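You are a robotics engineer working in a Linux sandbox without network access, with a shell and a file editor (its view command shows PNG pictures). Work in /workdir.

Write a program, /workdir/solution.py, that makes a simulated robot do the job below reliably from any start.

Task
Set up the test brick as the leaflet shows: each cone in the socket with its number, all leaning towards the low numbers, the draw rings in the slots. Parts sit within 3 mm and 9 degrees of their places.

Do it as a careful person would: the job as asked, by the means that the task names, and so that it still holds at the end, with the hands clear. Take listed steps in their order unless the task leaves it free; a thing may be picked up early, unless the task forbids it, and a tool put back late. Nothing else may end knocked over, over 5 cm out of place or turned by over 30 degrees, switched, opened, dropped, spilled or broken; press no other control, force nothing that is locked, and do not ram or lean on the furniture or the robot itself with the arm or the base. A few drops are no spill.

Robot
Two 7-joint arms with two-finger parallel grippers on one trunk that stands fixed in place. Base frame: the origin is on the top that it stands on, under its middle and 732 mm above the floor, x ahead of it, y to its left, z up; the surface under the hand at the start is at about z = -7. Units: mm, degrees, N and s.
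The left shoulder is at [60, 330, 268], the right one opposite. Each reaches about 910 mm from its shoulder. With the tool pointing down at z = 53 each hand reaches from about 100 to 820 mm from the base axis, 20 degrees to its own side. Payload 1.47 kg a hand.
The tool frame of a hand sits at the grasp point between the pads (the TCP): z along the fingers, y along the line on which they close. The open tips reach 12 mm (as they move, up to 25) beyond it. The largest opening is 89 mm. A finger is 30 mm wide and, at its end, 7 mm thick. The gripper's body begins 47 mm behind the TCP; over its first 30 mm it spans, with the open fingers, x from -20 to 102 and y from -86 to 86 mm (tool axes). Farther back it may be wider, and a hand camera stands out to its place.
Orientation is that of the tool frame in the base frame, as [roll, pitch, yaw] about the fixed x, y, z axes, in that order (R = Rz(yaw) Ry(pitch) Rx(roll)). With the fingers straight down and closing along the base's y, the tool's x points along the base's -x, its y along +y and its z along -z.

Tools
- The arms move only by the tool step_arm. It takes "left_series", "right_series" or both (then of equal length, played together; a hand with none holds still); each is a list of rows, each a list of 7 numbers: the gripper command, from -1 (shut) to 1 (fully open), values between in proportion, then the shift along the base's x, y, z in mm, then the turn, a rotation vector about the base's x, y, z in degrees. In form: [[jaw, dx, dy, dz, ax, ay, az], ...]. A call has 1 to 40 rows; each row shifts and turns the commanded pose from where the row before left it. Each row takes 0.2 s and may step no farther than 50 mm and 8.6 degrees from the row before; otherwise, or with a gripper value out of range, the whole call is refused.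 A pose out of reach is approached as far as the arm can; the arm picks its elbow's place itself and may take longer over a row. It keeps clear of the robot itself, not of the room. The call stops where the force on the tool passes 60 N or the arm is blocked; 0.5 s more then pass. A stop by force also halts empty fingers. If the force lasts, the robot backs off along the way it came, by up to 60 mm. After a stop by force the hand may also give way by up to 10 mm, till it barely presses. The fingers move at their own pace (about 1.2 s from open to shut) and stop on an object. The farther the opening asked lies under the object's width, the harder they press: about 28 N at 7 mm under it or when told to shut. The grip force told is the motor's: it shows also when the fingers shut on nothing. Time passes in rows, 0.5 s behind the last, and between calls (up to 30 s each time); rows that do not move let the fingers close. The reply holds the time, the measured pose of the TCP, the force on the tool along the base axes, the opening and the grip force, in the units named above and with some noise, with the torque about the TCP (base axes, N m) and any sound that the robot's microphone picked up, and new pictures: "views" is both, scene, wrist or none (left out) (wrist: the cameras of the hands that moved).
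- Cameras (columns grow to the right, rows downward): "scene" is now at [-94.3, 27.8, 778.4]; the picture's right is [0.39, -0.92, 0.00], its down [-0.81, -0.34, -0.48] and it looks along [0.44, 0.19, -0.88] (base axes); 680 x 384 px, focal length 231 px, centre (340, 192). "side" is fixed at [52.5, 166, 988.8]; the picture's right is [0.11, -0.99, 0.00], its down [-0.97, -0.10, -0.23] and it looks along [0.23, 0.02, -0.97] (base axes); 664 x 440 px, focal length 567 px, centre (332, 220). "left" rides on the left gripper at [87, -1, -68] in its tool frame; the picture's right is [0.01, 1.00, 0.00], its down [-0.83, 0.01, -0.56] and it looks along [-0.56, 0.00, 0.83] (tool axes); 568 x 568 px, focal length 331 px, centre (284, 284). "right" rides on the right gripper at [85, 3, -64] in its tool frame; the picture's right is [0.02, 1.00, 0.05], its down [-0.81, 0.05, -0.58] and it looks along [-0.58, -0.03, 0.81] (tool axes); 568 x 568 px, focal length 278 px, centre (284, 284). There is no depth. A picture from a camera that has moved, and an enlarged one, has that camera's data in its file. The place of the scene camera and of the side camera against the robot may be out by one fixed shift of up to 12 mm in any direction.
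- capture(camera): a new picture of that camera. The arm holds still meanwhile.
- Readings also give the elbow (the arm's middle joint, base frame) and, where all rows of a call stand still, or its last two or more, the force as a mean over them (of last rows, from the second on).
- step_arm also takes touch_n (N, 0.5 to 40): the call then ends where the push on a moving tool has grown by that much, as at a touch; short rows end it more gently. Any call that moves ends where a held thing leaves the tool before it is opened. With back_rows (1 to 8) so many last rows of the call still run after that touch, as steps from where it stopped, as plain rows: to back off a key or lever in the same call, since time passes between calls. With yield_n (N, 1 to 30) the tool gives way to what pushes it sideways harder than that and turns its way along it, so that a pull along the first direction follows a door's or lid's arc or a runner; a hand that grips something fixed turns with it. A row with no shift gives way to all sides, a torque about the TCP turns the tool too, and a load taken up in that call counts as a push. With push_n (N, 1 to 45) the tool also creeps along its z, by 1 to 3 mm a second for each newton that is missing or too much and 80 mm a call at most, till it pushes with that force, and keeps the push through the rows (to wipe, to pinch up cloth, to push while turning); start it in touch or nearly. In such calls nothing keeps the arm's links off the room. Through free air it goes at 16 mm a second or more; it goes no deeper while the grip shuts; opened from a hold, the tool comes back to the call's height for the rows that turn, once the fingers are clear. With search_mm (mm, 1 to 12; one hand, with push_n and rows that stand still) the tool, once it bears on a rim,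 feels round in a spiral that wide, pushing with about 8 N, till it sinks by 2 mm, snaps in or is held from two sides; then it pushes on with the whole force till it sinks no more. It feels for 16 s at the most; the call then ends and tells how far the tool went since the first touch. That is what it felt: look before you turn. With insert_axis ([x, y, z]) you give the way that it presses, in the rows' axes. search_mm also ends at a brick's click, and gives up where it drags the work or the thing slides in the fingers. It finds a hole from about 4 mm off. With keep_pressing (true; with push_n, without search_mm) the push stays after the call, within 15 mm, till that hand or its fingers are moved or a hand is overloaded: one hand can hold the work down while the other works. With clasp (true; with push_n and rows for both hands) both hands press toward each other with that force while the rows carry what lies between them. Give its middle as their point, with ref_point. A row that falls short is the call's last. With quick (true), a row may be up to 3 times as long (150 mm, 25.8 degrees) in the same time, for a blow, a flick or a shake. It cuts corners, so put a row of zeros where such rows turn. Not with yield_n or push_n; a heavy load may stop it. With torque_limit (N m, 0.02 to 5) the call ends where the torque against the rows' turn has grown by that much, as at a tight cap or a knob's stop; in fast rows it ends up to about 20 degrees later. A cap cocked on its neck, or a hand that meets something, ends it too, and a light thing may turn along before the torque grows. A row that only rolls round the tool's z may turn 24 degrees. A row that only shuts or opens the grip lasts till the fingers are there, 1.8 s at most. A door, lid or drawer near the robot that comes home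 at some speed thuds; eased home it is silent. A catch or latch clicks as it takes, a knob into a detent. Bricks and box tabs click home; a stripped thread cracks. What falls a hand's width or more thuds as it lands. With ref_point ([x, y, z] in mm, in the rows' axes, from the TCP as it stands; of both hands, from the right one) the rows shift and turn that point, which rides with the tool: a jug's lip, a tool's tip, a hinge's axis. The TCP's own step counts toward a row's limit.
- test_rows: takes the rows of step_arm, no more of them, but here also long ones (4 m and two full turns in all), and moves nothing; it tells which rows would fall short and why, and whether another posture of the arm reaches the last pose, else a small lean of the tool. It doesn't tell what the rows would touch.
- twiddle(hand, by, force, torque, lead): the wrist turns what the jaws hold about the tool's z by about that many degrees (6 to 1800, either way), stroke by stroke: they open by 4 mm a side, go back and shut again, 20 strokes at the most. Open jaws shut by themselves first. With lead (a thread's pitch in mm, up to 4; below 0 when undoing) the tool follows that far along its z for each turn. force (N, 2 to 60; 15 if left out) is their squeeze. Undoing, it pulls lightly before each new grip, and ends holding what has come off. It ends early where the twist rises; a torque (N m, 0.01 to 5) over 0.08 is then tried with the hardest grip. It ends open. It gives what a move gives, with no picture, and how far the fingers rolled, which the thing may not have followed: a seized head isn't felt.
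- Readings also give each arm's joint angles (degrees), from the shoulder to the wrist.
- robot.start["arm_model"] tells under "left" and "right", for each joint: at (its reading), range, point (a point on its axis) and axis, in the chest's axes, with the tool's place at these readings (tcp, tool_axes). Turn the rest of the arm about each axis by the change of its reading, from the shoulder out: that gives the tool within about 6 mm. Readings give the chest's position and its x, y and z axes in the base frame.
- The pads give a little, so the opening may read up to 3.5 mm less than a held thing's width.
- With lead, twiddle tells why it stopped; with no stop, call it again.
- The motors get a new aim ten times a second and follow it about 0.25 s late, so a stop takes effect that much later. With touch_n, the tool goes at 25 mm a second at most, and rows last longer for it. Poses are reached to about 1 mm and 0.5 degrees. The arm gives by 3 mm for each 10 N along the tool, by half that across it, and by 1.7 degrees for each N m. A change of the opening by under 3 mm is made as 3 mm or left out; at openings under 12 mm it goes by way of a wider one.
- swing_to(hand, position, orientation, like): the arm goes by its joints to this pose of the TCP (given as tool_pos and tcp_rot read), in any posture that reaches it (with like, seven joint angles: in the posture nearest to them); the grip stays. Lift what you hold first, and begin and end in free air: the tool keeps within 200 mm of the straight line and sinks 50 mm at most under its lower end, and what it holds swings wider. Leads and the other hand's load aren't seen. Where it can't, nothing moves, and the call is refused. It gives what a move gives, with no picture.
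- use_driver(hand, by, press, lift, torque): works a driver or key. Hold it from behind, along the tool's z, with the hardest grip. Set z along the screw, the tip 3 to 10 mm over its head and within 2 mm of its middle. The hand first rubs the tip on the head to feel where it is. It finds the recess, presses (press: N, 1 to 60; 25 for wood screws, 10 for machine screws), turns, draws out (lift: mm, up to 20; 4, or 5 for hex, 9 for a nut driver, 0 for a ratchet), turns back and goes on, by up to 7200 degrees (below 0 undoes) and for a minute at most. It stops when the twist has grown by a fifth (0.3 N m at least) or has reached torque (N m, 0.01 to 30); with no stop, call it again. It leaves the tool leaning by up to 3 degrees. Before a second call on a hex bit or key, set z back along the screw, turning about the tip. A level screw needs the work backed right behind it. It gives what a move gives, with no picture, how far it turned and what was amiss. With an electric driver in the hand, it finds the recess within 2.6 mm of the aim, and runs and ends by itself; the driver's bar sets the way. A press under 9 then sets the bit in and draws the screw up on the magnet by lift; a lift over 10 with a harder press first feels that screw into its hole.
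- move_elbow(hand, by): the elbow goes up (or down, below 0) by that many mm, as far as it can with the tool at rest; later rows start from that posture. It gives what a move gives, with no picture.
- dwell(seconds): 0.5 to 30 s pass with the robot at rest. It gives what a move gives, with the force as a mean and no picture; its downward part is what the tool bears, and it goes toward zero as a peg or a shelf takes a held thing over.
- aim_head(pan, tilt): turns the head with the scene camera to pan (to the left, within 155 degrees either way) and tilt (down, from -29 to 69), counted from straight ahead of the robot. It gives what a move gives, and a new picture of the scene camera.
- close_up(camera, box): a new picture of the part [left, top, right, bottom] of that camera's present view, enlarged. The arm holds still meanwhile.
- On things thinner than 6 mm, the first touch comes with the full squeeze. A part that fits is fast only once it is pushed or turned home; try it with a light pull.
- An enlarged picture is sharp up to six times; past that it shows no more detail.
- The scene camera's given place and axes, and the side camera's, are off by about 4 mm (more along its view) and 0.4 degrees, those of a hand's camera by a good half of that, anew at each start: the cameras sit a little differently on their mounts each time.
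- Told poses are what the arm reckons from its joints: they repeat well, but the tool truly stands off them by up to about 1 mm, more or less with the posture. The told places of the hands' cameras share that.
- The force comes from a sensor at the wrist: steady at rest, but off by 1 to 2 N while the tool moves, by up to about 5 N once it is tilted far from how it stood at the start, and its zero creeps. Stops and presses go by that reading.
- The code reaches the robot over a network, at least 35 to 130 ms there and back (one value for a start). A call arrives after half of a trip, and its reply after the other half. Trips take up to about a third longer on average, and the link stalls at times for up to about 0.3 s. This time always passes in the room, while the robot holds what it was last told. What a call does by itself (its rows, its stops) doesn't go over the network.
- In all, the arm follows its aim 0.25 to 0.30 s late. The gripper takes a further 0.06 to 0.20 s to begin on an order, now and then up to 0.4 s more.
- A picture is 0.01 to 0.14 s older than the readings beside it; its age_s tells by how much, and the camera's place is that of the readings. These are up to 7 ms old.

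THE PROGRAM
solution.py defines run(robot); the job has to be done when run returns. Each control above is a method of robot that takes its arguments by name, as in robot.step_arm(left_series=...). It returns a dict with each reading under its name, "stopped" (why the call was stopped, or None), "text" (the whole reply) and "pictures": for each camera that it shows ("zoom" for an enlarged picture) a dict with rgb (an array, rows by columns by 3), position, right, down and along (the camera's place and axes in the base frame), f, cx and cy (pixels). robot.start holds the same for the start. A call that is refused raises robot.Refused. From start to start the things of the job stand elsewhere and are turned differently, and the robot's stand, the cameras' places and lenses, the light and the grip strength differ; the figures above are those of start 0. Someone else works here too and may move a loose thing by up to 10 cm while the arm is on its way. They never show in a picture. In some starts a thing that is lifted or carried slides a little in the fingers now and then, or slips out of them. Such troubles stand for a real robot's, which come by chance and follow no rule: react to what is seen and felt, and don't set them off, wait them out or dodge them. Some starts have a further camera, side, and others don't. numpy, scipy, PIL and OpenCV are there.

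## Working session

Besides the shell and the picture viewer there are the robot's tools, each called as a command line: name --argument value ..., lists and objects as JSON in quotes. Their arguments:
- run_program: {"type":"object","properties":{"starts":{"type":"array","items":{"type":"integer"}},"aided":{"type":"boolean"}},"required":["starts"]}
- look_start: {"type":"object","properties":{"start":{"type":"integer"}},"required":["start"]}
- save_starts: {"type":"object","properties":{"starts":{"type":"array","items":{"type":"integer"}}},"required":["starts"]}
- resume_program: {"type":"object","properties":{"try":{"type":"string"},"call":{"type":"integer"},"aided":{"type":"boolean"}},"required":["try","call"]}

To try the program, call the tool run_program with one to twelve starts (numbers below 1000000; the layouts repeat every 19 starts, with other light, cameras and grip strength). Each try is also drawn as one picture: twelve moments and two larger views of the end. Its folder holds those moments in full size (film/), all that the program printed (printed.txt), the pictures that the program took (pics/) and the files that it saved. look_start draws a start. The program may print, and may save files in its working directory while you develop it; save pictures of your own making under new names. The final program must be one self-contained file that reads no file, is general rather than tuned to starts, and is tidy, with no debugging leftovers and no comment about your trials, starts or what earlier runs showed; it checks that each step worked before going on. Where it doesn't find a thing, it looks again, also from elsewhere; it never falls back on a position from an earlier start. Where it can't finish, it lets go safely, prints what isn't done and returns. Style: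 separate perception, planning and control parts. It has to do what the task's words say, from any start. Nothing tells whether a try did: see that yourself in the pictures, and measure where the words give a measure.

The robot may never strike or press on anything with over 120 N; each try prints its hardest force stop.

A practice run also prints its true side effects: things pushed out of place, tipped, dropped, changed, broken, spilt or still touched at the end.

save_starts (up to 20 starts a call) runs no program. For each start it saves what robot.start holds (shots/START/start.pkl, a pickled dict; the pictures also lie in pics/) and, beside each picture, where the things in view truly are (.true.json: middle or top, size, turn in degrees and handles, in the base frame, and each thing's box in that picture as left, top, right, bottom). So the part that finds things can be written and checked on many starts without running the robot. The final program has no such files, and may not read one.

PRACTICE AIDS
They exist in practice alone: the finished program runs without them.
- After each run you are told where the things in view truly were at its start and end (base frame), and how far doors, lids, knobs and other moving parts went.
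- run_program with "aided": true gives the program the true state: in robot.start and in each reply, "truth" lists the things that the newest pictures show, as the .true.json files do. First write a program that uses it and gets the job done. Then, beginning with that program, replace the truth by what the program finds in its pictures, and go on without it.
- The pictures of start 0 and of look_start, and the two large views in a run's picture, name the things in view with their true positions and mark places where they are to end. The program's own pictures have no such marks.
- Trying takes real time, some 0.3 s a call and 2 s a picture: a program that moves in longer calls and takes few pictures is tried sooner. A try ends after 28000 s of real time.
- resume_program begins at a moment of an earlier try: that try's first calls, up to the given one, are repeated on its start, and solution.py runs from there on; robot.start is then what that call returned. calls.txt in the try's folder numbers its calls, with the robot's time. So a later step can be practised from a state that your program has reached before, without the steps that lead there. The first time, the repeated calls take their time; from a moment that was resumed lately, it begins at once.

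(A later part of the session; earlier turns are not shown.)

```bash
cd /workdir; python3 -c "
import numpy,scipy,cv2,PIL;print(numpy.__version__,scipy.__version__,cv2.__version__,PIL.__version__)
import pickle,json,glob
for s in range(20):
    d=pickle.load(open(f'shots/{s}/start.pkl','rb'))
    th={}
    for f in glob.glob(f'shots/{s}/pics/*.true.json'):
        for t in json.load(open(f))['things']:
            th[(t['name'],tuple(t['centre']))]=t
    print('---',s,list(d['pictures']),d['left_tool_pos'],d['right_tool_pos'],d['head pan, tilt'],[(k,v['f'],v['rgb'].shape[:2]) for k,v in d['pictures'].items()])
    for k in sorted(th):
        t=th[k];print('  ',t['name'],t['centre'],t['size'],t['yaw'],t['tilt'],t['foot_top_z'],{a:b for a,b in t.items() if a not in ('name','centre','size','yaw','tilt','foot_top_z','box')})
"; fc-list | head; find / -name "*.ttf" 2>/dev/null | head
```

```text
2.3.5 1.16.1 4.12.0 12.3.0
--- 0 ['scene', 'right', 'left', 'side'] [422.7, 499.8, 337.7] [462.2, 22.5, 327.5] [22.9, 61.4] [('scene', 230.9, (384, 680)), ('right', 277.9, (568, 568)), ('left', 331.0, (568, 568)), ('side', 566.7, (440, 664))]
   cone holder [338.0, 395.0, 2.0] [188.0, 95.0, 18.0] -123.0 0 [-7.0, 11.0] {}
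   draw ring [192.0, -4.0, 21.0] [44.0, 16.0, 56.0] 97.0 0 [-7.0, 48.0] {}
   draw ring [353.0, 32.0, 21.0] [44.0, 16.0, 56.0] -73.0 0 [-7.0, 48.0] {}
   draw ring [411.0, 247.0, 21.0] [44.0, 16.0, 56.0] -5.0 0 [-7.0, 48.0] {}
   firing cone [294.0, 371.0, 38.0] [21.0, 18.0, 74.0] -14.0 0 [1.0, 75.0] {}
   firing cone [322.0, 315.0, 38.0] [21.0, 18.0, 74.0] 41.0 0 [1.0, 75.0] {}
   firing cone [342.0, 445.0, 38.0] [21.0, 18.0, 74.0] 35.0 0 [1.0, 75.0] {}
   firing cone [359.0, 380.0, 38.0] [21.0, 18.0, 74.0] -120.0 0 [1.0, 75.0] {}
   firing cone [401.0, 444.0, 38.0] [21.0, 18.0, 74.0] 9.0 0 [1.0, 75.0] {}
   leaflet [564.0, 125.0, 122.0] [410.0, 188.0, 259.0] -92.0 0 [-7.0, 252.0] {}
   test brick [256.0, 150.0, 9.0] [227.0, 113.0, 32.0] -100.0 0 [-7.0, 25.0] {}
--- 1 ['scene', 'right', 'left', 'side'] [461.6, -30.7, 313.4] [370.1, -382.4, 337.4] [-10.8, 59.6] [('scene', 268.0, (384, 680)), ('right', 300.9, (568, 568)), ('left', 324.5, (568, 568)), ('side', 522.4, (440, 664))]
   cone holder [211.0, -90.0, 7.0] [180.0, 91.0, 17.0] -74.0 0 [-2.0, 15.0] {}
   draw ring [318.0, -262.0, 25.0] [42.0, 15.0, 53.0] 178.0 0 [-2.0, 51.0] {}
   draw ring [444.0, -347.0, 25.0] [42.0, 15.0, 53.0] 44.0 0 [-2.0, 51.0] {}
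   draw ring [602.0, -474.0, 25.0] [42.0, 15.0, 53.0] 73.0 0 [-2.0, 51.0] {}
   firing cone [176.0, -55.0, 42.0] [20.0, 17.0, 71.0] -166.0 0 [6.0, 77.0] {}
   firing cone [198.0, -138.0, 42.0] [20.0, 17.0, 71.0] -66.0 0 [6.0, 77.0] {}
   firing cone [215.0, -18.0, 42.0] [20.0, 17.0, 71.0] -135.0 0 [6.0, 77.0] {}
   firing cone [233.0, -84.0, 42.0] [20.0, 17.0, 71.0] -94.0 0 [6.0, 77.0] {}
   firing cone [251.0, -149.0, 42.0] [20.0, 17.0, 71.0] -141.0 0 [6.0, 77.0] {}
   leaflet [635.0, -24.0, 136.0] [437.0, 200.0, 276.0] -41.0 0 [-2.0, 274.0] {}
   test brick [470.0, -156.0, 14.0] [217.0, 108.0, 30.0] -47.0 0 [-2.0, 29.0] {}
--- 2 ['scene', 'right', 'left', 'side'] [395.8, 507.7, 334.3] [462.3, 18.7, 278.8] [19.6, 58.5] [('scene', 250.1, (384, 680)), ('right', 331.0, (568, 568)), ('left', 331.2, (568, 568)), ('side', 604.4, (440, 664))]
   cone holder [596.0, 310.0, 7.0] [191.0, 96.0, 18.0] -152.0 0 [-2.0, 17.0] {}
   draw ring [83.0, 150.0, 27.0] [44.0, 16.0, 56.0] -90.0 0 [-2.0, 55.0] {}
   draw ring [203.0, 28.0, 27.0] [44.0, 16.0, 56.0] 73.0 0 [-2.0, 55.0] {}
   draw ring [459.0, 85.0, 27.0] [44.0, 16.0, 56.0] -91.0 0 [-2.0, 55.0] {}
   firing cone [545.0, 311.0, 44.0] [21.0, 18.0, 75.0] -38.0 0 [6.0, 82.0] {}
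   firing cone [547.0, 252.0, 44.0] [21.0, 18.0, 75.0] 53.0 0 [6.0, 82.0] {}
   firing cone [607.0, 292.0, 44.0] [21.0, 18.0, 75.0] 48.0 0 [6.0, 82.0] {}
   firing cone [623.0, 354.0, 44.0] [21.0, 18.0, 75.0] 173.0 0 [6.0, 82.0] {}
   firing cone [674.0, 319.0, 44.0] [21.0, 18.0, 75.0] -97.0 0 [6.0, 82.0] {}
   leaflet [555.0, -22.0, 128.0] [410.0, 188.0, 259.0] -142.0 0 [-2.0, 257.0] {}
   test brick [347.0, 128.0, 15.0] [230.0, 114.0, 32.0] -90.0 0 [-2.0, 31.0] {}
--- 3 ['scene', 'right', 'left', 'side'] [447.7, 458.1, 264.3] [529.1, -0.1, 258.5] [19.6, 57.3] [('scene', 306.0, (384, 680)), ('right', 280.4, (568, 568)), ('left', 337.9, (568, 568)), ('side', 497.1, (440, 664))]
   cone holder [643.0, 317.0, 1.0] [190.0, 96.0, 18.0] -127.0 0 [-8.0, 10.0] {}
   draw ring [154.0, 74.0, 20.0] [44.0, 16.0, 56.0] 115.0 0 [-8.0, 48.0] {}
   draw ring [187.0, 287.0, 20.0] [44.0, 16.0, 56.0] 108.0 0 [-8.0, 48.0] {}
   draw ring [360.0, -16.0, 20.0] [44.0, 16.0, 56.0] 140.0 0 [-8.0, 48.0] {}
   firing cone [595.0, 299.0, 37.0] [21.0, 18.0, 75.0] -12.0 0 [0.0, 75.0] {}
   firing cone [619.0, 243.0, 37.0] [21.0, 18.0, 75.0] 159.0 0 [0.0, 75.0] {}
   firing cone [649.0, 368.0, 37.0] [21.0, 18.0, 75.0] 0.0 0 [0.0, 75.0] {}
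   firing cone [664.0, 301.0, 37.0] [21.0, 18.0, 75.0] -89.0 0 [0.0, 75.0] {}
   firing cone [708.0, 356.0, 37.0] [21.0, 18.0, 75.0] -176.0 0 [0.0, 75.0] {}
   leaflet [657.0, 70.0, 116.0] [394.0, 181.0, 249.0] -131.0 0 [-8.0, 240.0] {}
   test brick [367.0, 162.0, 8.0] [229.0, 114.0, 32.0] -124.0 0 [-8.0, 24.0] {}
--- 4 ['scene', 'right', 'left', 'side'] [454.8, -85.9, 269.5] [350.2, -397.1, 348.7] [-20.2, 60.2] [('scene', 260.2, (384, 680)), ('right', 295.6, (568, 568)), ('left', 296.4, (568, 568)), ('side', 477.7, (440, 664))]
   cone holder [157.0, -67.0, 8.0] [182.0, 92.0, 17.0] 1.0 0 [-1.0, 17.0] {}
   draw ring [242.0, -289.0, 26.0] [42.0, 15.0, 54.0] -66.0 0 [-1.0, 53.0] {}
   draw ring [541.0, -318.0, 26.0] [42.0, 15.0, 54.0] -74.0 0 [-1.0, 53.0] {}
   draw ring [597.0, -500.0, 26.0] [42.0, 15.0, 54.0] 153.0 0 [-1.0, 53.0] {}
   firing cone [87.0, -44.0, 43.0] [20.0, 17.0, 72.0] -142.0 0 [7.0, 79.0] {}
   firing cone [111.0, -94.0, 43.0] [20.0, 17.0, 72.0] -123.0 0 [7.0, 79.0] {}
   firing cone [155.0, -43.0, 43.0] [20.0, 17.0, 72.0] -36.0 0 [7.0, 79.0] {}
   firing cone [199.0, -91.0, 43.0] [20.0, 17.0, 72.0] -21.0 0 [7.0, 79.0] {}
   firing cone [225.0, -42.0, 43.0] [20.0, 17.0, 72.0] -44.0 0 [7.0, 79.0] {}
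   leaflet [566.0, -12.0, 142.0] [452.0, 207.0, 285.0] -40.0 0 [-1.0, 284.0] {}
   test brick [379.0, -228.0, 15.0] [220.0, 109.0, 31.0] -40.0 0 [-1.0, 30.0] {}
--- 5 ['scene', 'right', 'left', 'side'] [68.8, 730.3, 244.4] [462.3, 21.0, 298.0] [30.8, 63.4] [('scene', 311.3, (384, 680)), ('right', 282.5, (568, 568)), ('left', 295.7, (568, 568)), ('side', 455.5, (440, 664))]
   brush jar [648.0, -259.0, 63.0] [99.0, 99.0, 135.0] -176.0 0 [-4.0, 131.0] {}
   cone holder [233.0, 546.0, 4.0] [179.0, 91.0, 17.0] -87.0 0 [-4.0, 13.0] {}
   draw ring [141.0, 111.0, 22.0] [42.0, 15.0, 53.0] 23.0 0 [-4.0, 49.0] {}
   draw ring [202.0, -107.0, 22.0] [42.0, 15.0, 53.0] -168.0 0 [-4.0, 49.0] {}
   draw ring [365.0, 161.0, 22.0] [42.0, 15.0, 53.0] -100.0 0 [-4.0, 49.0] {}
   firing cone [205.0, 589.0, 39.0] [20.0, 17.0, 71.0] 42.0 0 [3.0, 74.0] {}
   firing cone [207.0, 504.0, 39.0] [20.0, 17.0, 71.0] -95.0 0 [3.0, 74.0] {}
   firing cone [255.0, 617.0, 39.0] [20.0, 17.0, 71.0] 35.0 0 [3.0, 74.0] {}
   firing cone [257.0, 547.0, 39.0] [20.0, 17.0, 71.0] -41.0 0 [3.0, 74.0] {}
   firing cone [261.0, 479.0, 39.0] [20.0, 17.0, 71.0] 20.0 0 [3.0, 74.0] {}
   leaflet [595.0, 258.0, 136.0] [443.0, 203.0, 280.0] -82.0 0 [-4.0, 275.0] {}
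   test brick [264.0, 231.0, 11.0] [216.0, 108.0, 30.0] -106.0 0 [-4.0, 26.0] {}
--- 6 ['scene', 'right', 'left', 'side'] [366.8, 136.9, 329.1] [431.3, -167.5, 245.7] [-17.1, 63.3] [('scene', 279.8, (384, 680)), ('right', 326.4, (568, 568)), ('left', 271.3, (568, 568)), ('side', 495.9, (440, 664))]
   cone holder [222.0, 80.0, 2.0] [177.0, 90.0, 17.0] -23.0 0 [-6.0, 10.0] {}
   draw ring [320.0, -217.0, 20.0] [41.0, 15.0, 52.0] 80.0 0 [-6.0, 46.0] {}
   draw ring [541.0, -94.0, 20.0] [41.0, 15.0, 52.0] 108.0 0 [-6.0, 46.0] {}
   draw ring [611.0, -61.0, 20.0] [41.0, 15.0, 52.0] -155.0 0 [-6.0, 46.0] {}
   firing cone [170.0, 133.0, 36.0] [19.0, 17.0, 70.0] 118.0 0 [1.0, 71.0] {}
   firing cone [176.0, 72.0, 36.0] [19.0, 17.0, 70.0] -74.0 0 [1.0, 71.0] {}
   firing cone [231.0, 103.0, 36.0] [19.0, 17.0, 70.0] 27.0 0 [1.0, 71.0] {}
   firing cone [248.0, 39.0, 36.0] [19.0, 17.0, 70.0] -160.0 0 [1.0, 71.0] {}
   firing cone [292.0, 77.0, 36.0] [19.0, 17.0, 70.0] -104.0 0 [1.0, 71.0] {}
   leaflet [600.0, 118.0, 116.0] [389.0, 178.0, 245.0] -34.0 0 [-6.0, 239.0] {}
   test brick [422.0, -164.0, 9.0] [214.0, 106.0, 30.0] -48.0 0 [-6.0, 23.0] {}
--- 7 ['scene', 'right', 'left', 'side'] [387.6, 510.0, 318.5] [462.1, 25.4, 261.5] [21.3, 60.1] [('scene', 242.4, (384, 680)), ('right', 287.9, (568, 568)), ('left', 275.9, (568, 568)), ('side', 604.4, (440, 664))]
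   brush jar [655.0, -181.0, 60.0] [94.0, 94.0, 134.0] -158.0 0 [-7.0, 127.0] {}
   cone holder [303.0, 498.0, 2.0] [182.0, 92.0, 17.0] -89.0 0 [-7.0, 10.0] {}
   draw ring [144.0, 233.0, 20.0] [42.0, 15.0, 54.0] -169.0 0 [-7.0, 47.0] {}
   draw ring [477.0, -2.0, 20.0] [42.0, 15.0, 54.0] 37.0 0 [-7.0, 47.0] {}
   draw ring [559.0, 7.0, 20.0] [42.0, 15.0, 54.0] 22.0 0 [-7.0, 47.0] {}
   firing cone [278.0, 458.0, 37.0] [20.0, 17.0, 72.0] 154.0 0 [1.0, 73.0] {}
   firing cone [278.0, 537.0, 37.0] [20.0, 17.0, 72.0] -122.0 0 [1.0, 73.0] {}
   firing cone [328.0, 499.0, 37.0] [20.0, 17.0, 72.0] 26.0 0 [1.0, 73.0] {}
   firing cone [329.0, 570.0, 37.0] [20.0, 17.0, 72.0] 23.0 0 [1.0, 73.0] {}
   firing cone [332.0, 431.0, 37.0] [20.0, 17.0, 72.0] 84.0 0 [1.0, 73.0] {}
   leaflet [546.0, 378.0, 135.0] [450.0, 206.0, 284.0] -81.0 0 [-7.0, 277.0] {}
   test brick [314.0, 232.0, 8.0] [220.0, 109.0, 31.0] -99.0 0 [-7.0, 24.0] {}
--- 8 ['scene', 'right', 'left', 'side'] [451.3, 103.5, 271.6] [380.6, -262.7, 295.6] [-11.9, 62.7] [('scene', 307.8, (384, 680)), ('right', 275.1, (568, 568)), ('left', 287.7, (568, 568)), ('side', 443.2, (440, 664))]
   cone holder [202.0, 104.0, 1.0] [176.0, 89.0, 17.0] -80.0 0 [-8.0, 9.0] {}
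   draw ring [394.0, -366.0, 18.0] [41.0, 15.0, 52.0] 109.0 0 [-8.0, 44.0] {}
   draw ring [438.0, -409.0, 18.0] [41.0, 15.0, 52.0] -59.0 0 [-8.0, 44.0] {}
   draw ring [454.0, -259.0, 18.0] [41.0, 15.0, 52.0] -105.0 0 [-8.0, 44.0] {}
   firing cone [170.0, 139.0, 35.0] [19.0, 17.0, 70.0] -75.0 0 [0.0, 69.0] {}
   firing cone [181.0, 60.0, 35.0] [19.0, 17.0, 70.0] 135.0 0 [0.0, 69.0] {}
   firing cone [214.0, 174.0, 35.0] [19.0, 17.0, 70.0] -126.0 0 [0.0, 69.0] {}
   firing cone [225.0, 107.0, 35.0] [19.0, 17.0, 70.0] -86.0 0 [0.0, 69.0] {}
   firing cone [238.0, 43.0, 35.0] [19.0, 17.0, 70.0] 157.0 0 [0.0, 69.0] {}
   leaflet [623.0, -95.0, 121.0] [407.0, 187.0, 257.0] -74.0 0 [-8.0, 250.0] {}
   test brick [283.0, -166.0, 7.0] [213.0, 106.0, 30.0] -35.0 0 [-8.0, 22.0] {}
--- 9 ['scene', 'right', 'left', 'side'] [431.1, 473.9, 257.4] [456.4, 76.8, 259.0] [24.3, 62.8] [('scene', 305.5, (384, 680)), ('right', 276.6, (568, 568)), ('left', 284.0, (568, 568)), ('side', 576.1, (440, 664))]
   cone holder [415.0, 321.0, 2.0] [190.0, 96.0, 18.0] -145.0 0 [-7.0, 11.0] {}
   draw ring [37.0, 115.0, 21.0] [44.0, 16.0, 56.0] 142.0 0 [-7.0, 49.0] {}
   draw ring [148.0, 187.0, 21.0] [44.0, 16.0, 56.0] 81.0 0 [-7.0, 49.0] {}
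   draw ring [333.0, 50.0, 21.0] [44.0, 16.0, 56.0] -123.0 0 [-7.0, 49.0] {}
   firing cone [365.0, 321.0, 39.0] [21.0, 18.0, 75.0] 75.0 0 [1.0, 76.0] {}
   firing cone [370.0, 259.0, 39.0] [21.0, 18.0, 75.0] 112.0 0 [1.0, 76.0] {}
   firing cone [431.0, 300.0, 39.0] [21.0, 18.0, 75.0] -168.0 0 [1.0, 76.0] {}
   firing cone [434.0, 371.0, 39.0] [21.0, 18.0, 75.0] -158.0 0 [1.0, 76.0] {}
   firing cone [491.0, 341.0, 39.0] [21.0, 18.0, 75.0] 123.0 0 [1.0, 76.0] {}
   leaflet [497.0, -32.0, 129.0] [429.0, 197.0, 271.0] -128.0 0 [-7.0, 264.0] {}
   test brick [223.0, 108.0, 9.0] [229.0, 114.0, 32.0] -102.0 0 [-7.0, 25.0] {}
--- 10 ['scene', 'right', 'left', 'side'] [462.6, -3.9, 319.7] [405.2, -496.1, 320.2] [-26.1, 61.9] [('scene', 234.7, (384, 680)), ('right', 328.8, (568, 568)), ('left', 336.4, (568, 568)), ('side', 604.4, (440, 664))]
   brush jar [638.0, -759.0, 60.0] [96.0, 96.0, 130.0] -178.0 0 [-5.0, 125.0] {}
   cone holder [203.0, 41.0, 4.0] [188.0, 95.0, 18.0] -91.0 0 [-5.0, 13.0] {}
   draw ring [175.0, -227.0, 23.0] [43.0, 16.0, 55.0] 73.0 0 [-5.0, 50.0] {}
   draw ring [378.0, -398.0, 23.0] [43.0, 16.0, 55.0] -102.0 0 [-5.0, 50.0] {}
   draw ring [512.0, -368.0, 23.0] [43.0, 16.0, 55.0] -109.0 0 [-5.0, 50.0] {}
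   firing cone [176.0, 86.0, 40.0] [21.0, 18.0, 74.0] -161.0 0 [3.0, 77.0] {}
   firing cone [177.0, -2.0, 40.0] [21.0, 18.0, 74.0] -63.0 0 [3.0, 77.0] {}
   firing cone [225.0, 43.0, 40.0] [21.0, 18.0, 74.0] 114.0 0 [3.0, 77.0] {}
   firing cone [229.0, -30.0, 40.0] [21.0, 18.0, 74.0] -179.0 0 [3.0, 77.0] {}
   firing cone [231.0, 111.0, 40.0] [21.0, 18.0, 74.0] -71.0 0 [3.0, 77.0] {}
   leaflet [582.0, -118.0, 126.0] [415.0, 190.0, 262.0] -95.0 0 [-5.0, 257.0] {}
   test brick [274.0, -277.0, 11.0] [226.0, 113.0, 32.0] -100.0 0 [-5.0, 27.0] {}
--- 11 ['scene', 'right', 'left', 'side'] [390.6, 507.7, 286.4] [494.2, 30.6, 237.2] [50.3, 56.1] [('scene', 245.5, (384, 680)), ('right', 336.4, (568, 568)), ('left', 338.1, (568, 568)), ('side', 557.6, (440, 664))]
   brush jar [595.0, -333.0, 61.0] [94.0, 94.0, 139.0] -132.0 0 [-9.0, 130.0] {}
   cone holder [347.0, 431.0, 0.0] [179.0, 90.0, 17.0] -69.0 0 [-9.0, 8.0] {}
   draw ring [194.0, 107.0, 18.0] [41.0, 15.0, 53.0] -26.0 0 [-9.0, 44.0] {}
   draw ring [436.0, 157.0, 18.0] [41.0, 15.0, 53.0] -169.0 0 [-9.0, 44.0] {}
   draw ring [467.0, 81.0, 18.0] [41.0, 15.0, 53.0] 50.0 0 [-9.0, 44.0] {}
   firing cone [309.0, 460.0, 34.0] [20.0, 17.0, 71.0] -64.0 0 [-1.0, 69.0] {}
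   firing cone [339.0, 385.0, 34.0] [20.0, 17.0, 71.0] -99.0 0 [-1.0, 69.0] {}
   firing cone [347.0, 505.0, 34.0] [20.0, 17.0, 71.0] 97.0 0 [-1.0, 69.0] {}
   firing cone [369.0, 440.0, 34.0] [20.0, 17.0, 71.0] 152.0 0 [-1.0, 69.0] {}
   firing cone [392.0, 378.0, 34.0] [20.0, 17.0, 71.0] 153.0 0 [-1.0, 69.0] {}
   leaflet [648.0, 241.0, 135.0] [455.0, 209.0, 287.0] -88.0 0 [-9.0, 279.0] {}
   test brick [318.0, 172.0, 6.0] [215.0, 107.0, 30.0] -94.0 0 [-9.0, 21.0] {}
--- 12 ['scene', 'right', 'left', 'side'] [450.3, 108.3, 284.6] [424.0, -185.3, 250.9] [-6.3, 59.3] [('scene', 232.3, (384, 680)), ('right', 341.3, (568, 568)), ('left', 278.9, (568, 568)), ('side', 494.1, (440, 664))]
   cone holder [217.0, 52.0, 1.0] [186.0, 94.0, 18.0] -49.0 0 [-7.0, 10.0] {}
   draw ring [429.0, -375.0, 20.0] [43.0, 16.0, 55.0] 60.0 0 [-7.0, 47.0] {}
   draw ring [513.0, -119.0, 20.0] [43.0, 16.0, 55.0] 84.0 0 [-7.0, 47.0] {}
   draw ring [601.0, -331.0, 20.0] [43.0, 16.0, 55.0] 110.0 0 [-7.0, 47.0] {}
   firing cone [169.0, 67.0, 37.0] [20.0, 18.0, 73.0] -94.0 0 [0.0, 74.0] {}
   firing cone [189.0, 123.0, 37.0] [20.0, 18.0, 73.0] 168.0 0 [0.0, 74.0] {}
   firing cone [227.0, 3.0, 37.0] [20.0, 18.0, 73.0] 51.0 0 [0.0, 74.0] {}
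   firing cone [235.0, 69.0, 37.0] [20.0, 18.0, 73.0] 20.0 0 [0.0, 74.0] {}
   firing cone [282.0, 18.0, 37.0] [20.0, 18.0, 73.0] -145.0 0 [0.0, 74.0] {}
   leaflet [589.0, 56.0, 119.0] [401.0, 184.0, 253.0] -41.0 0 [-7.0, 246.0] {}
   test brick [350.0, -224.0, 8.0] [224.0, 111.0, 31.0] -81.0 0 [-7.0, 24.0] {}
--- 13 ['scene', 'right', 'left', 'side'] [413.2, 208.8, 346.9] [423.6, -187.1, 290.5] [-5.7, 56.8] [('scene', 248.5, (384, 680)), ('right', 273.3, (568, 568)), ('left', 304.1, (568, 568)), ('side', 555.8, (440, 664))]
   cone holder [323.0, 28.0, 7.0] [191.0, 96.0, 18.0] 6.0 0 [-2.0, 16.0] {}
   draw ring [541.0, 66.0, 26.0] [44.0, 16.0, 56.0] -160.0 0 [-2.0, 55.0] {}
   draw ring [812.0, -157.0, 26.0] [44.0, 16.0, 56.0] -118.0 0 [-2.0, 55.0] {}
   draw ring [913.0, -162.0, 26.0] [44.0, 16.0, 56.0] 74.0 0 [-2.0, 55.0] {}
   firing cone [248.0, 46.0, 44.0] [21.0, 18.0, 75.0] -97.0 0 [6.0, 82.0] {}
   firing cone [280.0, -6.0, 44.0] [21.0, 18.0, 75.0] -144.0 0 [6.0, 82.0] {}
   firing cone [321.0, 54.0, 44.0] [21.0, 18.0, 75.0] 26.0 0 [6.0, 82.0] {}
   firing cone [367.0, 6.0, 44.0] [21.0, 18.0, 75.0] 152.0 0 [6.0, 82.0] {}
   firing cone [392.0, 60.0, 44.0] [21.0, 18.0, 75.0] -60.0 0 [6.0, 82.0] {}
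   leaflet [685.0, 204.0, 136.0] [437.0, 201.0, 276.0] -15.0 0 [-2.0, 275.0] {}
   test brick [611.0, -128.0, 14.0] [230.0, 115.0, 32.0] 37.0 0 [-2.0, 30.0] {}
--- 14 ['scene', 'right', 'left', 'side'] [336.7, 422.5, 343.5] [389.5, 39.0, 332.7] [13.3, 64.8] [('scene', 312.1, (384, 680)), ('right', 272.1, (568, 568)), ('left', 302.2, (568, 568)), ('side', 387.3, (440, 664))]
   cone holder [409.0, 427.0, 1.0] [183.0, 93.0, 17.0] -129.0 0 [-8.0, 9.0] {}
   draw ring [52.0, 142.0, 19.0] [42.0, 15.0, 54.0] 69.0 0 [-8.0, 46.0] {}
   draw ring [87.0, -100.0, 19.0] [42.0, 15.0, 54.0] 11.0 0 [-8.0, 46.0] {}
   draw ring [174.0, 239.0, 19.0] [42.0, 15.0, 54.0] -31.0 0 [-8.0, 46.0] {}
   firing cone [362.0, 411.0, 36.0] [20.0, 17.0, 72.0] -65.0 0 [0.0, 72.0] {}
   firing cone [385.0, 356.0, 36.0] [20.0, 17.0, 72.0] -81.0 0 [0.0, 72.0] {}
   firing cone [413.0, 477.0, 36.0] [20.0, 17.0, 72.0] 174.0 0 [0.0, 72.0] {}
   firing cone [430.0, 413.0, 36.0] [20.0, 17.0, 72.0] -149.0 0 [0.0, 72.0] {}
   firing cone [474.0, 467.0, 36.0] [20.0, 17.0, 72.0] 85.0 0 [0.0, 72.0] {}
   leaflet [458.0, -67.0, 119.0] [402.0, 184.0, 254.0] -127.0 0 [-8.0, 246.0] {}
   test brick [275.0, 116.0, 7.0] [221.0, 110.0, 31.0] -162.0 0 [-8.0, 23.0] {}
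--- 15 ['scene', 'right', 'left', 'side'] [389.6, 45.8, 288.4] [359.4, -291.9, 338.3] [-17.6, 59.0] [('scene', 294.4, (384, 680)), ('right', 270.1, (568, 568)), ('left', 332.8, (568, 568)), ('side', 379.1, (440, 664))]
   cone holder [175.0, -52.0, 1.0] [185.0, 94.0, 18.0] -21.0 0 [-8.0, 10.0] {}
   draw ring [307.0, -306.0, 20.0] [43.0, 16.0, 55.0] 77.0 0 [-8.0, 47.0] {}
   draw ring [466.0, -85.0, 20.0] [43.0, 16.0, 55.0] -38.0 0 [-8.0, 47.0] {}
   draw ring [688.0, -264.0, 20.0] [43.0, 16.0, 55.0] -176.0 0 [-8.0, 47.0] {}
   firing cone [118.0, -5.0, 37.0] [20.0, 18.0, 73.0] -99.0 0 [0.0, 73.0] {}
   firing cone [123.0, -62.0, 37.0] [20.0, 18.0, 73.0] 85.0 0 [0.0, 73.0] {}
   firing cone [181.0, -30.0, 37.0] [20.0, 18.0, 73.0] -138.0 0 [0.0, 73.0] {}
   firing cone [203.0, -92.0, 37.0] [20.0, 18.0, 73.0] -110.0 0 [0.0, 73.0] {}
   firing cone [246.0, -54.0, 37.0] [20.0, 18.0, 73.0] -134.0 0 [0.0, 73.0] {}
   leaflet [637.0, 12.0, 116.0] [392.0, 180.0, 247.0] -23.0 0 [-8.0, 240.0] {}
   test brick [414.0, -185.0, 8.0] [223.0, 111.0, 31.0] -36.0 0 [-8.0, 24.0] {}
--- 16 ['scene', 'right', 'left', 'side'] [372.2, 274.4, 348.3] [390.2, -31.9, 323.1] [-0.8, 63.3] [('scene', 290.7, (384, 680)), ('right', 276.7, (568, 568)), ('left', 295.5, (568, 568)), ('side', 511.6, (440, 664))]
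   cone holder [558.0, 207.0, 2.0] [181.0, 92.0, 17.0] -141.0 0 [-6.0, 11.0] {}
   draw ring [107.0, 101.0, 20.0] [42.0, 15.0, 53.0] -141.0 0 [-6.0, 47.0] {}
   draw ring [155.0, -5.0, 20.0] [42.0, 15.0, 53.0] -3.0 0 [-6.0, 47.0] {}
   draw ring [282.0, -49.0, 20.0] [42.0, 15.0, 53.0] 47.0 0 [-6.0, 47.0] {}
   firing cone [508.0, 201.0, 37.0] [20.0, 17.0, 72.0] -55.0 0 [1.0, 73.0] {}
   firing cone [517.0, 143.0, 37.0] [20.0, 17.0, 72.0] 28.0 0 [1.0, 73.0] {}
   firing cone [573.0, 253.0, 37.0] [20.0, 17.0, 72.0] -170.0 0 [1.0, 73.0] {}
   firing cone [575.0, 190.0, 37.0] [20.0, 17.0, 72.0] -33.0 0 [1.0, 73.0] {}
   firing cone [629.0, 229.0, 37.0] [20.0, 17.0, 72.0] 152.0 0 [1.0, 73.0] {}
   leaflet [502.0, -105.0, 120.0] [399.0, 183.0, 252.0] -133.0 0 [-6.0, 246.0] {}
   test brick [274.0, 135.0, 9.0] [219.0, 109.0, 31.0] -133.0 0 [-6.0, 24.0] {}
--- 17 ['scene', 'right', 'left', 'side'] [536.8, 71.7, 273.4] [415.3, -335.0, 296.9] [-11.8, 61.7] [('scene', 258.8, (384, 680)), ('right', 277.4, (568, 568)), ('left', 292.7, (568, 568)), ('side', 575.2, (440, 664))]
   draw ring [536.0, -225.0, 28.0] [44.0, 16.0, 56.0] 159.0 0 [0.0, 56.0] {}
   draw ring [589.0, -305.0, 28.0] [44.0, 16.0, 56.0] 55.0 0 [0.0, 56.0] {}
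   draw ring [611.0, -164.0, 28.0] [44.0, 16.0, 56.0] -149.0 0 [0.0, 56.0] {}
   firing cone [72.0, -105.0, 45.0] [21.0, 18.0, 75.0] -12.0 0 [8.0, 83.0] {}
   firing cone [116.0, -143.0, 45.0] [21.0, 18.0, 75.0] 82.0 0 [8.0, 83.0] {}
   firing cone [136.0, -76.0, 45.0] [21.0, 18.0, 75.0] -5.0 0 [8.0, 83.0] {}
   firing cone [194.0, -109.0, 45.0] [21.0, 18.0, 75.0] -113.0 0 [8.0, 83.0] {}
   firing cone [203.0, -48.0, 45.0] [21.0, 18.0, 75.0] 80.0 0 [8.0, 83.0] {}
   leaflet [575.0, 148.0, 131.0] [415.0, 191.0, 262.0] -30.0 0 [0.0, 262.0] {}
   test brick [429.0, -46.0, 16.0] [229.0, 114.0, 32.0] -15.0 0 [0.0, 32.0] {}
--- 18 ['scene', 'right', 'left', 'side'] [355.7, 534.8, 349.1] [388.4, 45.3, 340.1] [19.6, 65.1] [('scene', 252.0, (384, 680)), ('right', 304.7, (568, 568)), ('left', 289.7, (568, 568)), ('side', 589.9, (440, 664))]
   cone holder [373.0, 417.0, 3.0] [196.0, 99.0, 19.0] -134.0 0 [-6.0, 12.0] {}
   draw ring [86.0, -175.0, 22.0] [45.0, 16.0, 58.0] 82.0 0 [-6.0, 51.0] {}
   draw ring [129.0, 186.0, 22.0] [45.0, 16.0, 58.0] -114.0 0 [-6.0, 51.0] {}
   draw ring [179.0, -14.0, 22.0] [45.0, 16.0, 58.0] 158.0 0 [-6.0, 51.0] {}
   firing cone [322.0, 403.0, 41.0] [21.0, 19.0, 77.0] -96.0 0 [2.0, 79.0] {}
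   firing cone [345.0, 344.0, 41.0] [21.0, 19.0, 77.0] 16.0 0 [2.0, 79.0] {}
   firing cone [388.0, 467.0, 41.0] [21.0, 19.0, 77.0] 33.0 0 [2.0, 79.0] {}
   firing cone [392.0, 401.0, 41.0] [21.0, 19.0, 77.0] -15.0 0 [2.0, 79.0] {}
   firing cone [446.0, 452.0, 41.0] [21.0, 19.0, 77.0] 144.0 0 [2.0, 79.0] {}
   leaflet [541.0, -12.0, 135.0] [448.0, 206.0, 283.0] -134.0 0 [-6.0, 277.0] {}
   test brick [333.0, 155.0, 10.0] [236.0, 118.0, 33.0] -137.0 0 [-6.0, 27.0] {}
--- 19 ['scene', 'right', 'left', 'side'] [408.4, 466.0, 320.3] [549.6, 9.0, 251.0] [28.0, 61.1] [('scene', 258.6, (384, 680)), ('right', 342.0, (568, 568)), ('left', 312.6, (568, 568)), ('side', 493.5, (440, 664))]
   cone holder [338.0, 395.0, 2.0] [188.0, 95.0, 18.0] -123.0 0 [-7.0, 11.0] {}
   draw ring [192.0, -4.0, 21.0] [44.0, 16.0, 56.0] 97.0 0 [-7.0, 48.0] {}
   draw ring [353.0, 32.0, 21.0] [44.0, 16.0, 56.0] -73.0 0 [-7.0, 48.0] {}
   draw ring [411.0, 247.0, 21.0] [44.0, 16.0, 56.0] -5.0 0 [-7.0, 48.0] {}
   firing cone [294.0, 371.0, 38.0] [21.0, 18.0, 74.0] -14.0 0 [1.0, 75.0] {}
   firing cone [322.0, 315.0, 38.0] [21.0, 18.0, 74.0] 41.0 0 [1.0, 75.0] {}
   firing cone [342.0, 445.0, 38.0] [21.0, 18.0, 74.0] 35.0 0 [1.0, 75.0] {}
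   firing cone [359.0, 380.0, 38.0] [21.0, 18.0, 74.0] -120.0 0 [1.0, 75.0] {}
   firing cone [401.0, 444.0, 38.0] [21.0, 18.0, 74.0] 9.0 0 [1.0, 75.0] {}
   leaflet [564.0, 125.0, 122.0] [410.0, 188.0, 259.0] -92.0 0 [-7.0, 252.0] {}
   test brick [256.0, 150.0, 9.0] [227.0, 113.0, 32.0] -100.0 0 [-7.0, 25.0] {}
```

```bash
cd /workdir; mkdir -p v; python3 -c "
from PIL import Image
for k in range(2):
  M=Image.new('RGB',(680*3,384*4))
  for i in range(10):
    M.paste(Image.open(f'shots/{k*10+i}/pics/000_scene.png'),(680*(i%3),384*(i//3)))
  M.save(f'v/scenes{k}.png')
"
```

```text
(no output)
```

View /workdir/v/scenes0.png

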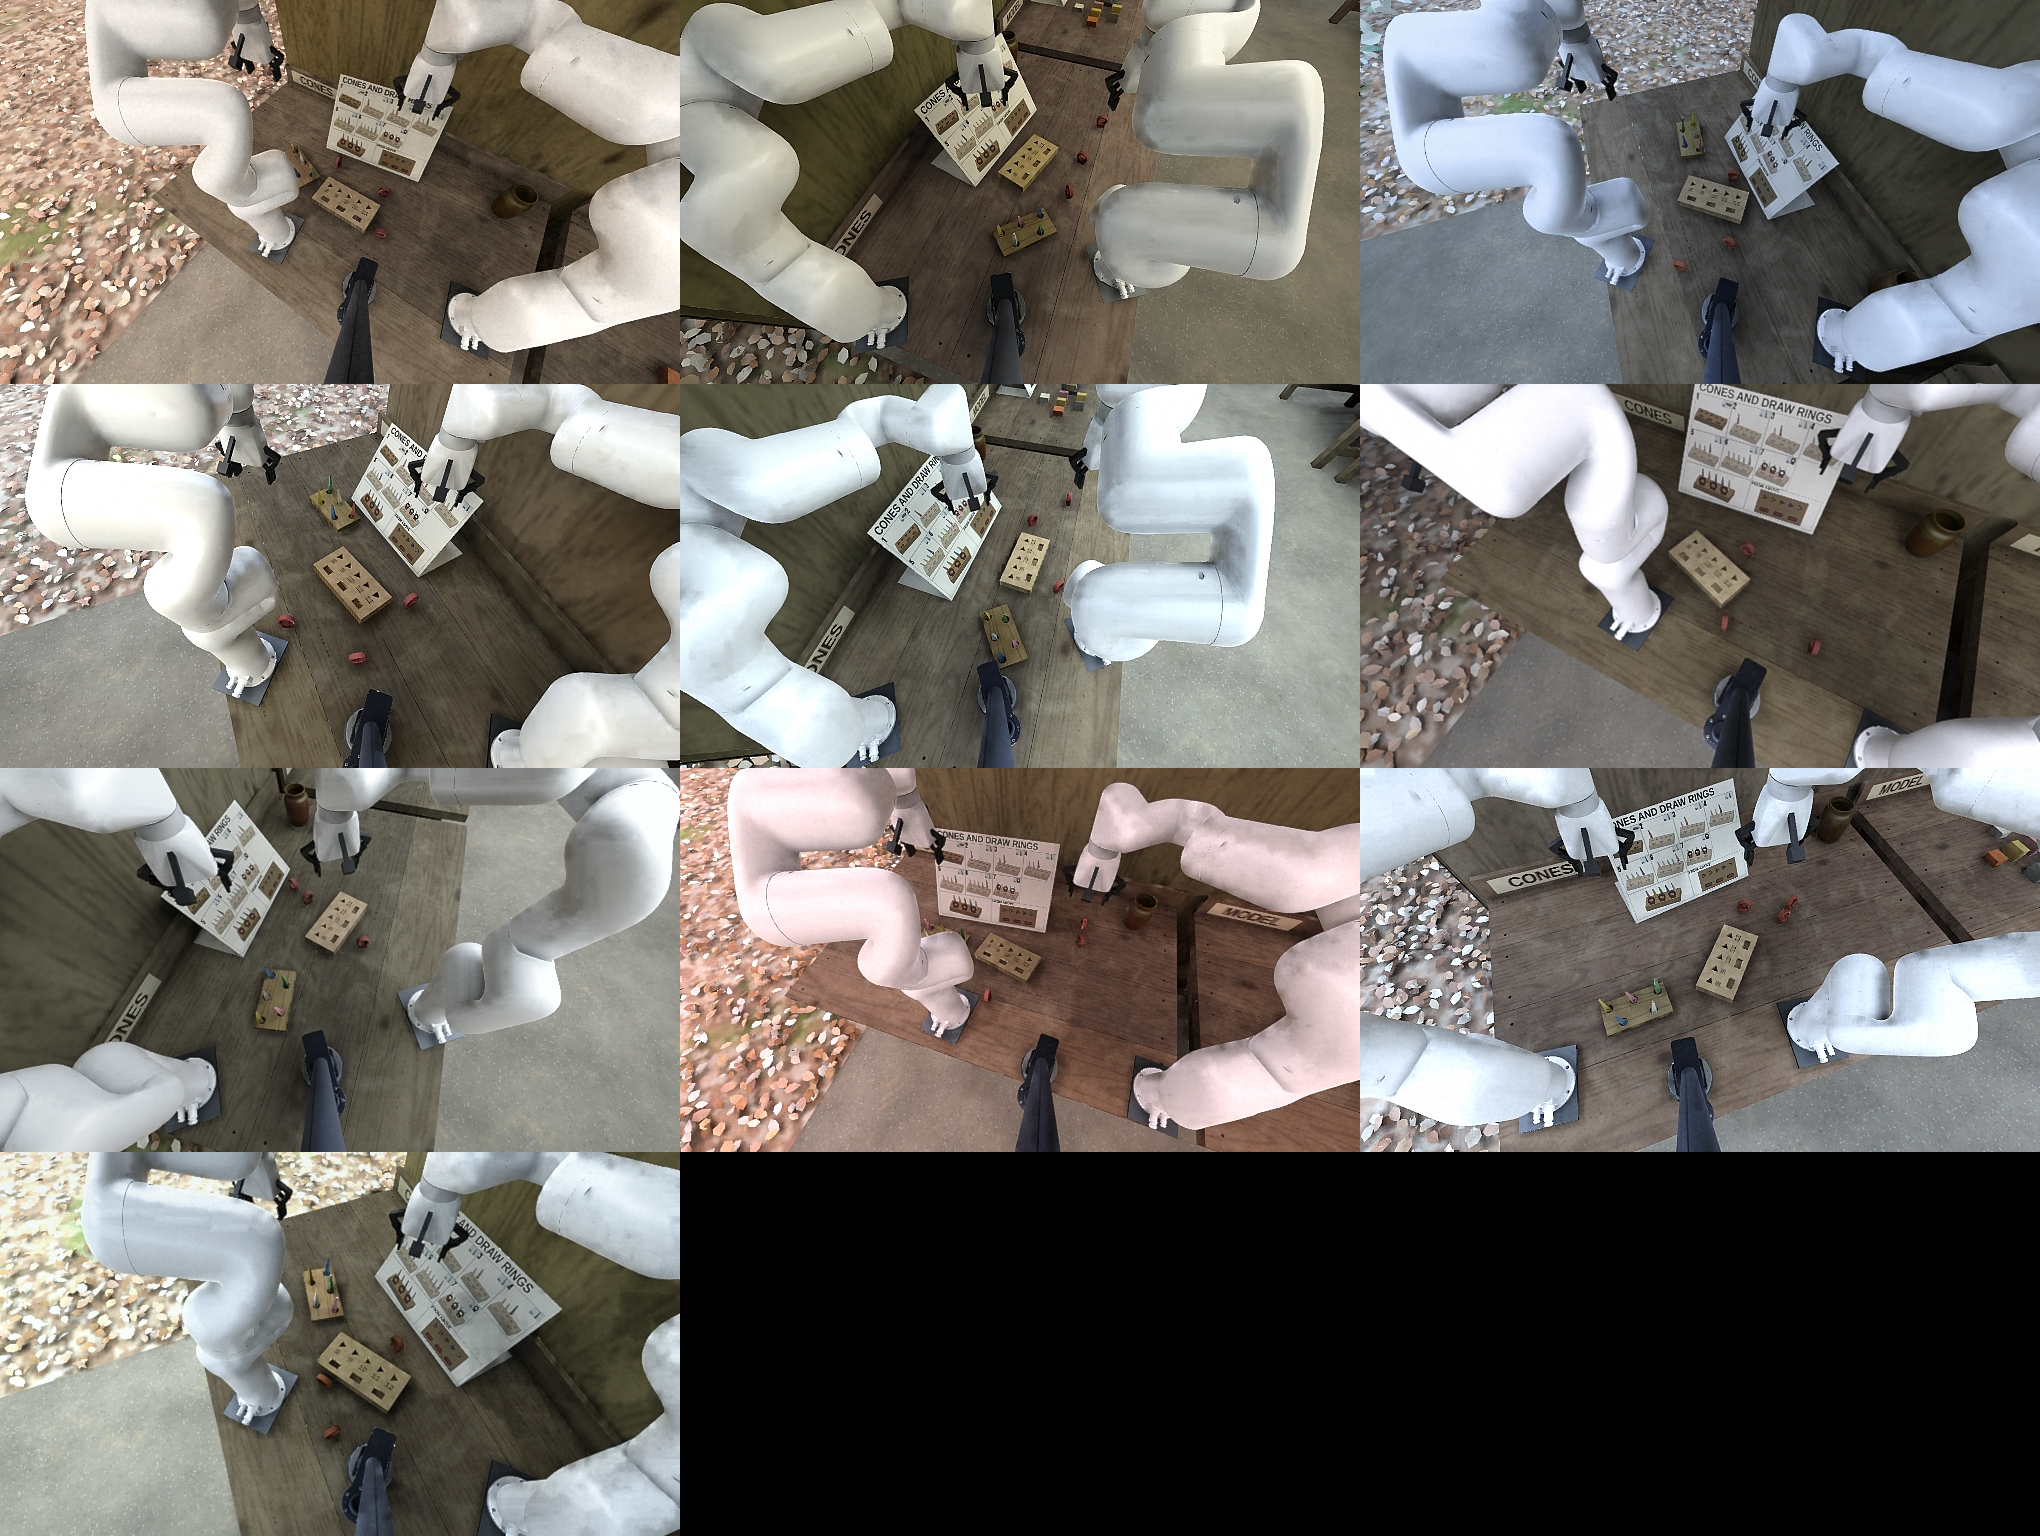

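```bash
cd /workdir; cat > solution.py <<'EOF'
import numpy as np, pickle, sys, os
from scipy.spatial.transform import Rotation as Rot
def run(robot):
    print([m for m in dir(robot) if not m.startswith('_')])
    r=robot.step_arm(right_series=[[1,-10,-30,5,0,0,0]]*10)
    print(r['text'])
    r=robot.close_up(camera='scene',box=[320,65,460,190])
    print(r['text']); print({k:v for k,v in r['pictures']['zoom'].items() if k!='rgb'}, r['pictures']['zoom']['rgb'].shape)
    r=robot.close_up(camera='side',box=[260,0,520,145])
    r=robot.close_up(camera='side',box=[270,175,430,295])
    r=robot.close_up(camera='side',box=[160,120,285,235])
    r=robot.close_up(camera='left',box=[20,0,290,170])
    r=robot.close_up(camera='left',box=[10,100,100,190])
    r=robot.close_up(camera='left',box=[30,0,125,95])
    print({k:v for k,v in r['pictures']['zoom'].items() if k!='rgb'}, r['pictures']['zoom']['rgb'].shape)
    print(r.get('truth'))
    r=robot.test_rows(left_series=[[1,-100,0,-100,0,0,0],[1,0,0,0,0,0,90],[1,0,0,0,0,0,90],[1,0,0,0,0,0,90],[1,500,0,0,0,0,0]])
    print(r)
EOF
```

```text
(no output)
```

run_program --starts '[0]' --aided true

```text
start 0: the program ran to its end; ended at 4 s after 9 calls; force stops 0; side effects: none; picture: runs/002_start0/film.png
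truly, at the start (base frame, mm): firing cone middle [342.0, 445.0, 38.0], turned 35.0 degrees; firing cone middle [401.0, 444.0, 38.0], turned 9.0 degrees; firing cone middle [322.0, 315.0, 38.0], turned 41.0 degrees; firing cone middle [294.0, 371.0, 38.0], turned -14.0 degrees; firing cone middle [359.0, 380.0, 38.0], turned -120.0 degrees; draw ring middle [411.0, 247.0, 21.0], turned -5.0 degrees; draw ring middle [192.0, -4.0, 21.0], turned 97.0 degrees; draw ring middle [353.0, 32.0, 21.0], turned -73.0 degrees; leaflet middle [564.0, 125.0, 122.0], turned -92.0 degrees; cone holder middle [338.0, 395.0, 2.0], turned -123.0 degrees; test brick middle [256.0, 150.0, 9.0], turned -100.0 degrees
truly, at the end (base frame, mm): firing cone middle [342.0, 445.0, 38.0], turned 35.0 degrees; firing cone middle [401.0, 444.0, 38.0], turned 9.0 degrees; firing cone middle [322.0, 315.0, 38.0], turned 41.0 degrees; firing cone middle [294.0, 371.0, 38.0], turned -14.0 degrees; firing cone middle [359.0, 380.0, 38.0], turned -120.0 degrees; draw ring middle [411.0, 247.0, 21.0], turned -5.0 degrees; draw ring middle [192.0, -4.0, 21.0], turned 97.0 degrees; draw ring middle [353.0, 32.0, 21.0], turned -73.0 degrees; brush jar middle [465.0, -392.0, 59.0], turned 134.0 degrees; cone holder middle [338.0, 395.0, 2.0], turned -123.0 degrees
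ilt': 0, 'foot_top_z': [1.0, 75.0]}, {'name': 'draw ring', 'centre': [411.0, 247.0, 21.0], 'size': [44.0, 16.0, 56.0], 'yaw': -5.0, 'tilt': 0, 'foot_top_z': [-7.0, 48.0]}, {'name': 'draw ring', 'centre': [192.0, -4.0, 21.0], 'size': [44.0, 16.0, 56.0], 'yaw': 97.0, 'tilt': 0, 'foot_top_z': [-7.0, 48.0]}, {'name': 'draw ring', 'centre': [353.0, 32.0, 21.0], 'size': [44.0, 16.0, 56.0], 'yaw': -73.0, 'tilt': 0, 'foot_top_z': [-7.0, 48.0]}, {'name': 'brush jar', 'centre': [465.0, -392.0, 59.0], 'size': [94.0, 94.0, 133.0], 'yaw': 134.0, 'tilt': 0, 'foot_top_z': [-7.0, 126.0]}, {'name': 'cone holder', 'centre': [338.0, 395.0, 2.0], 'size': [188.0, 95.0, 18.0], 'yaw': -123.0, 'tilt': 0, 'foot_top_z': [-7.0, 11.0]}]
{'stopped': None, 'text': 'left hand would fall short: row 3, 4, 5 (row 3: joint 2, 7 at its end (1 is at the shoulder); short by 2.0 mm and 73.0 degrees; no clear posture reaches the last pose from here)', 'left hand would fall short': 'row 3, 4, 5 (row 3: joint 2, 7 at its end (1 is at the shoulder); short by 2.0 mm and 73.0 degrees; no clear posture reaches the last pose from here)', 'truth': [{'name': 'firing cone', 'centre': [342.0, 445.0, 38.0], 'size': [21.0, 18.0, 74.0], 'yaw': 35.0, 'tilt': 0, 'foot_top_z': [1.0, 75.0]}, {'name': 'firing cone', 'centre': [401.0, 444.0, 38.0], 'size': [21.0, 18.0, 74.0], 'yaw': 9.0, 'tilt': 0, 'foot_top_z': [1.0, 75.0]}, {'name': 'firing cone', 'centre': [322.0, 315.0, 38.0], 'size': [21.0, 18.0, 74.0], 'yaw': 41.0, 'tilt': 0, 'foot_top_z': [1.0, 75.0]}, {'name': 'firing cone', 'centre': [294.0, 371.0, 38.0], 'size': [21.0, 18.0, 74.0], 'yaw': -14.0, 'tilt': 0, 'foot_top_z': [1.0, 75.0]}, {'name': 'firing cone', 'centre': [359.0, 380.0, 38.0], 'size': [21.0, 18.0, 74.0], 'yaw': -120.0, 'tilt': 0, 'foot_top_z': [1.0, 75.0]},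 {'name': 'draw ring', 'centre': [411.0, 247.0, 21.0], 'size': [44.0, 16.0, 56.0], 'yaw': -5.0, 'tilt': 0, 'foot_top_z': [-7.0, 48.0]}, {'name': 'draw ring', 'centre': [192.0, -4.0, 21.0], 'size': [44.0, 16.0, 56.0], 'yaw': 97.0, 'tilt': 0, 'foot_top_z': [-7.0, 48.0]}, {'name': 'draw ring', 'centre': [353.0, 32.0, 21.0], 'size': [44.0, 16.0, 56.0], 'yaw': -73.0, 'tilt': 0, 'foot_top_z': [-7.0, 48.0]}, {'name': 'brush jar', 'centre': [465.0, -392.0, 59.0], 'size': [94.0, 94.0, 133.0], 'yaw': 134.0, 'tilt': 0, 'foot_top_z': [-7.0, 126.0]}, {'name': 'cone holder', 'centre': [338.0, 395.0, 2.0], 'size': [188.0, 95.0, 18.0], 'yaw': -123.0, 'tilt': 0, 'foot_top_z': [-7.0, 11.0]}], 'pictures': {}}
```

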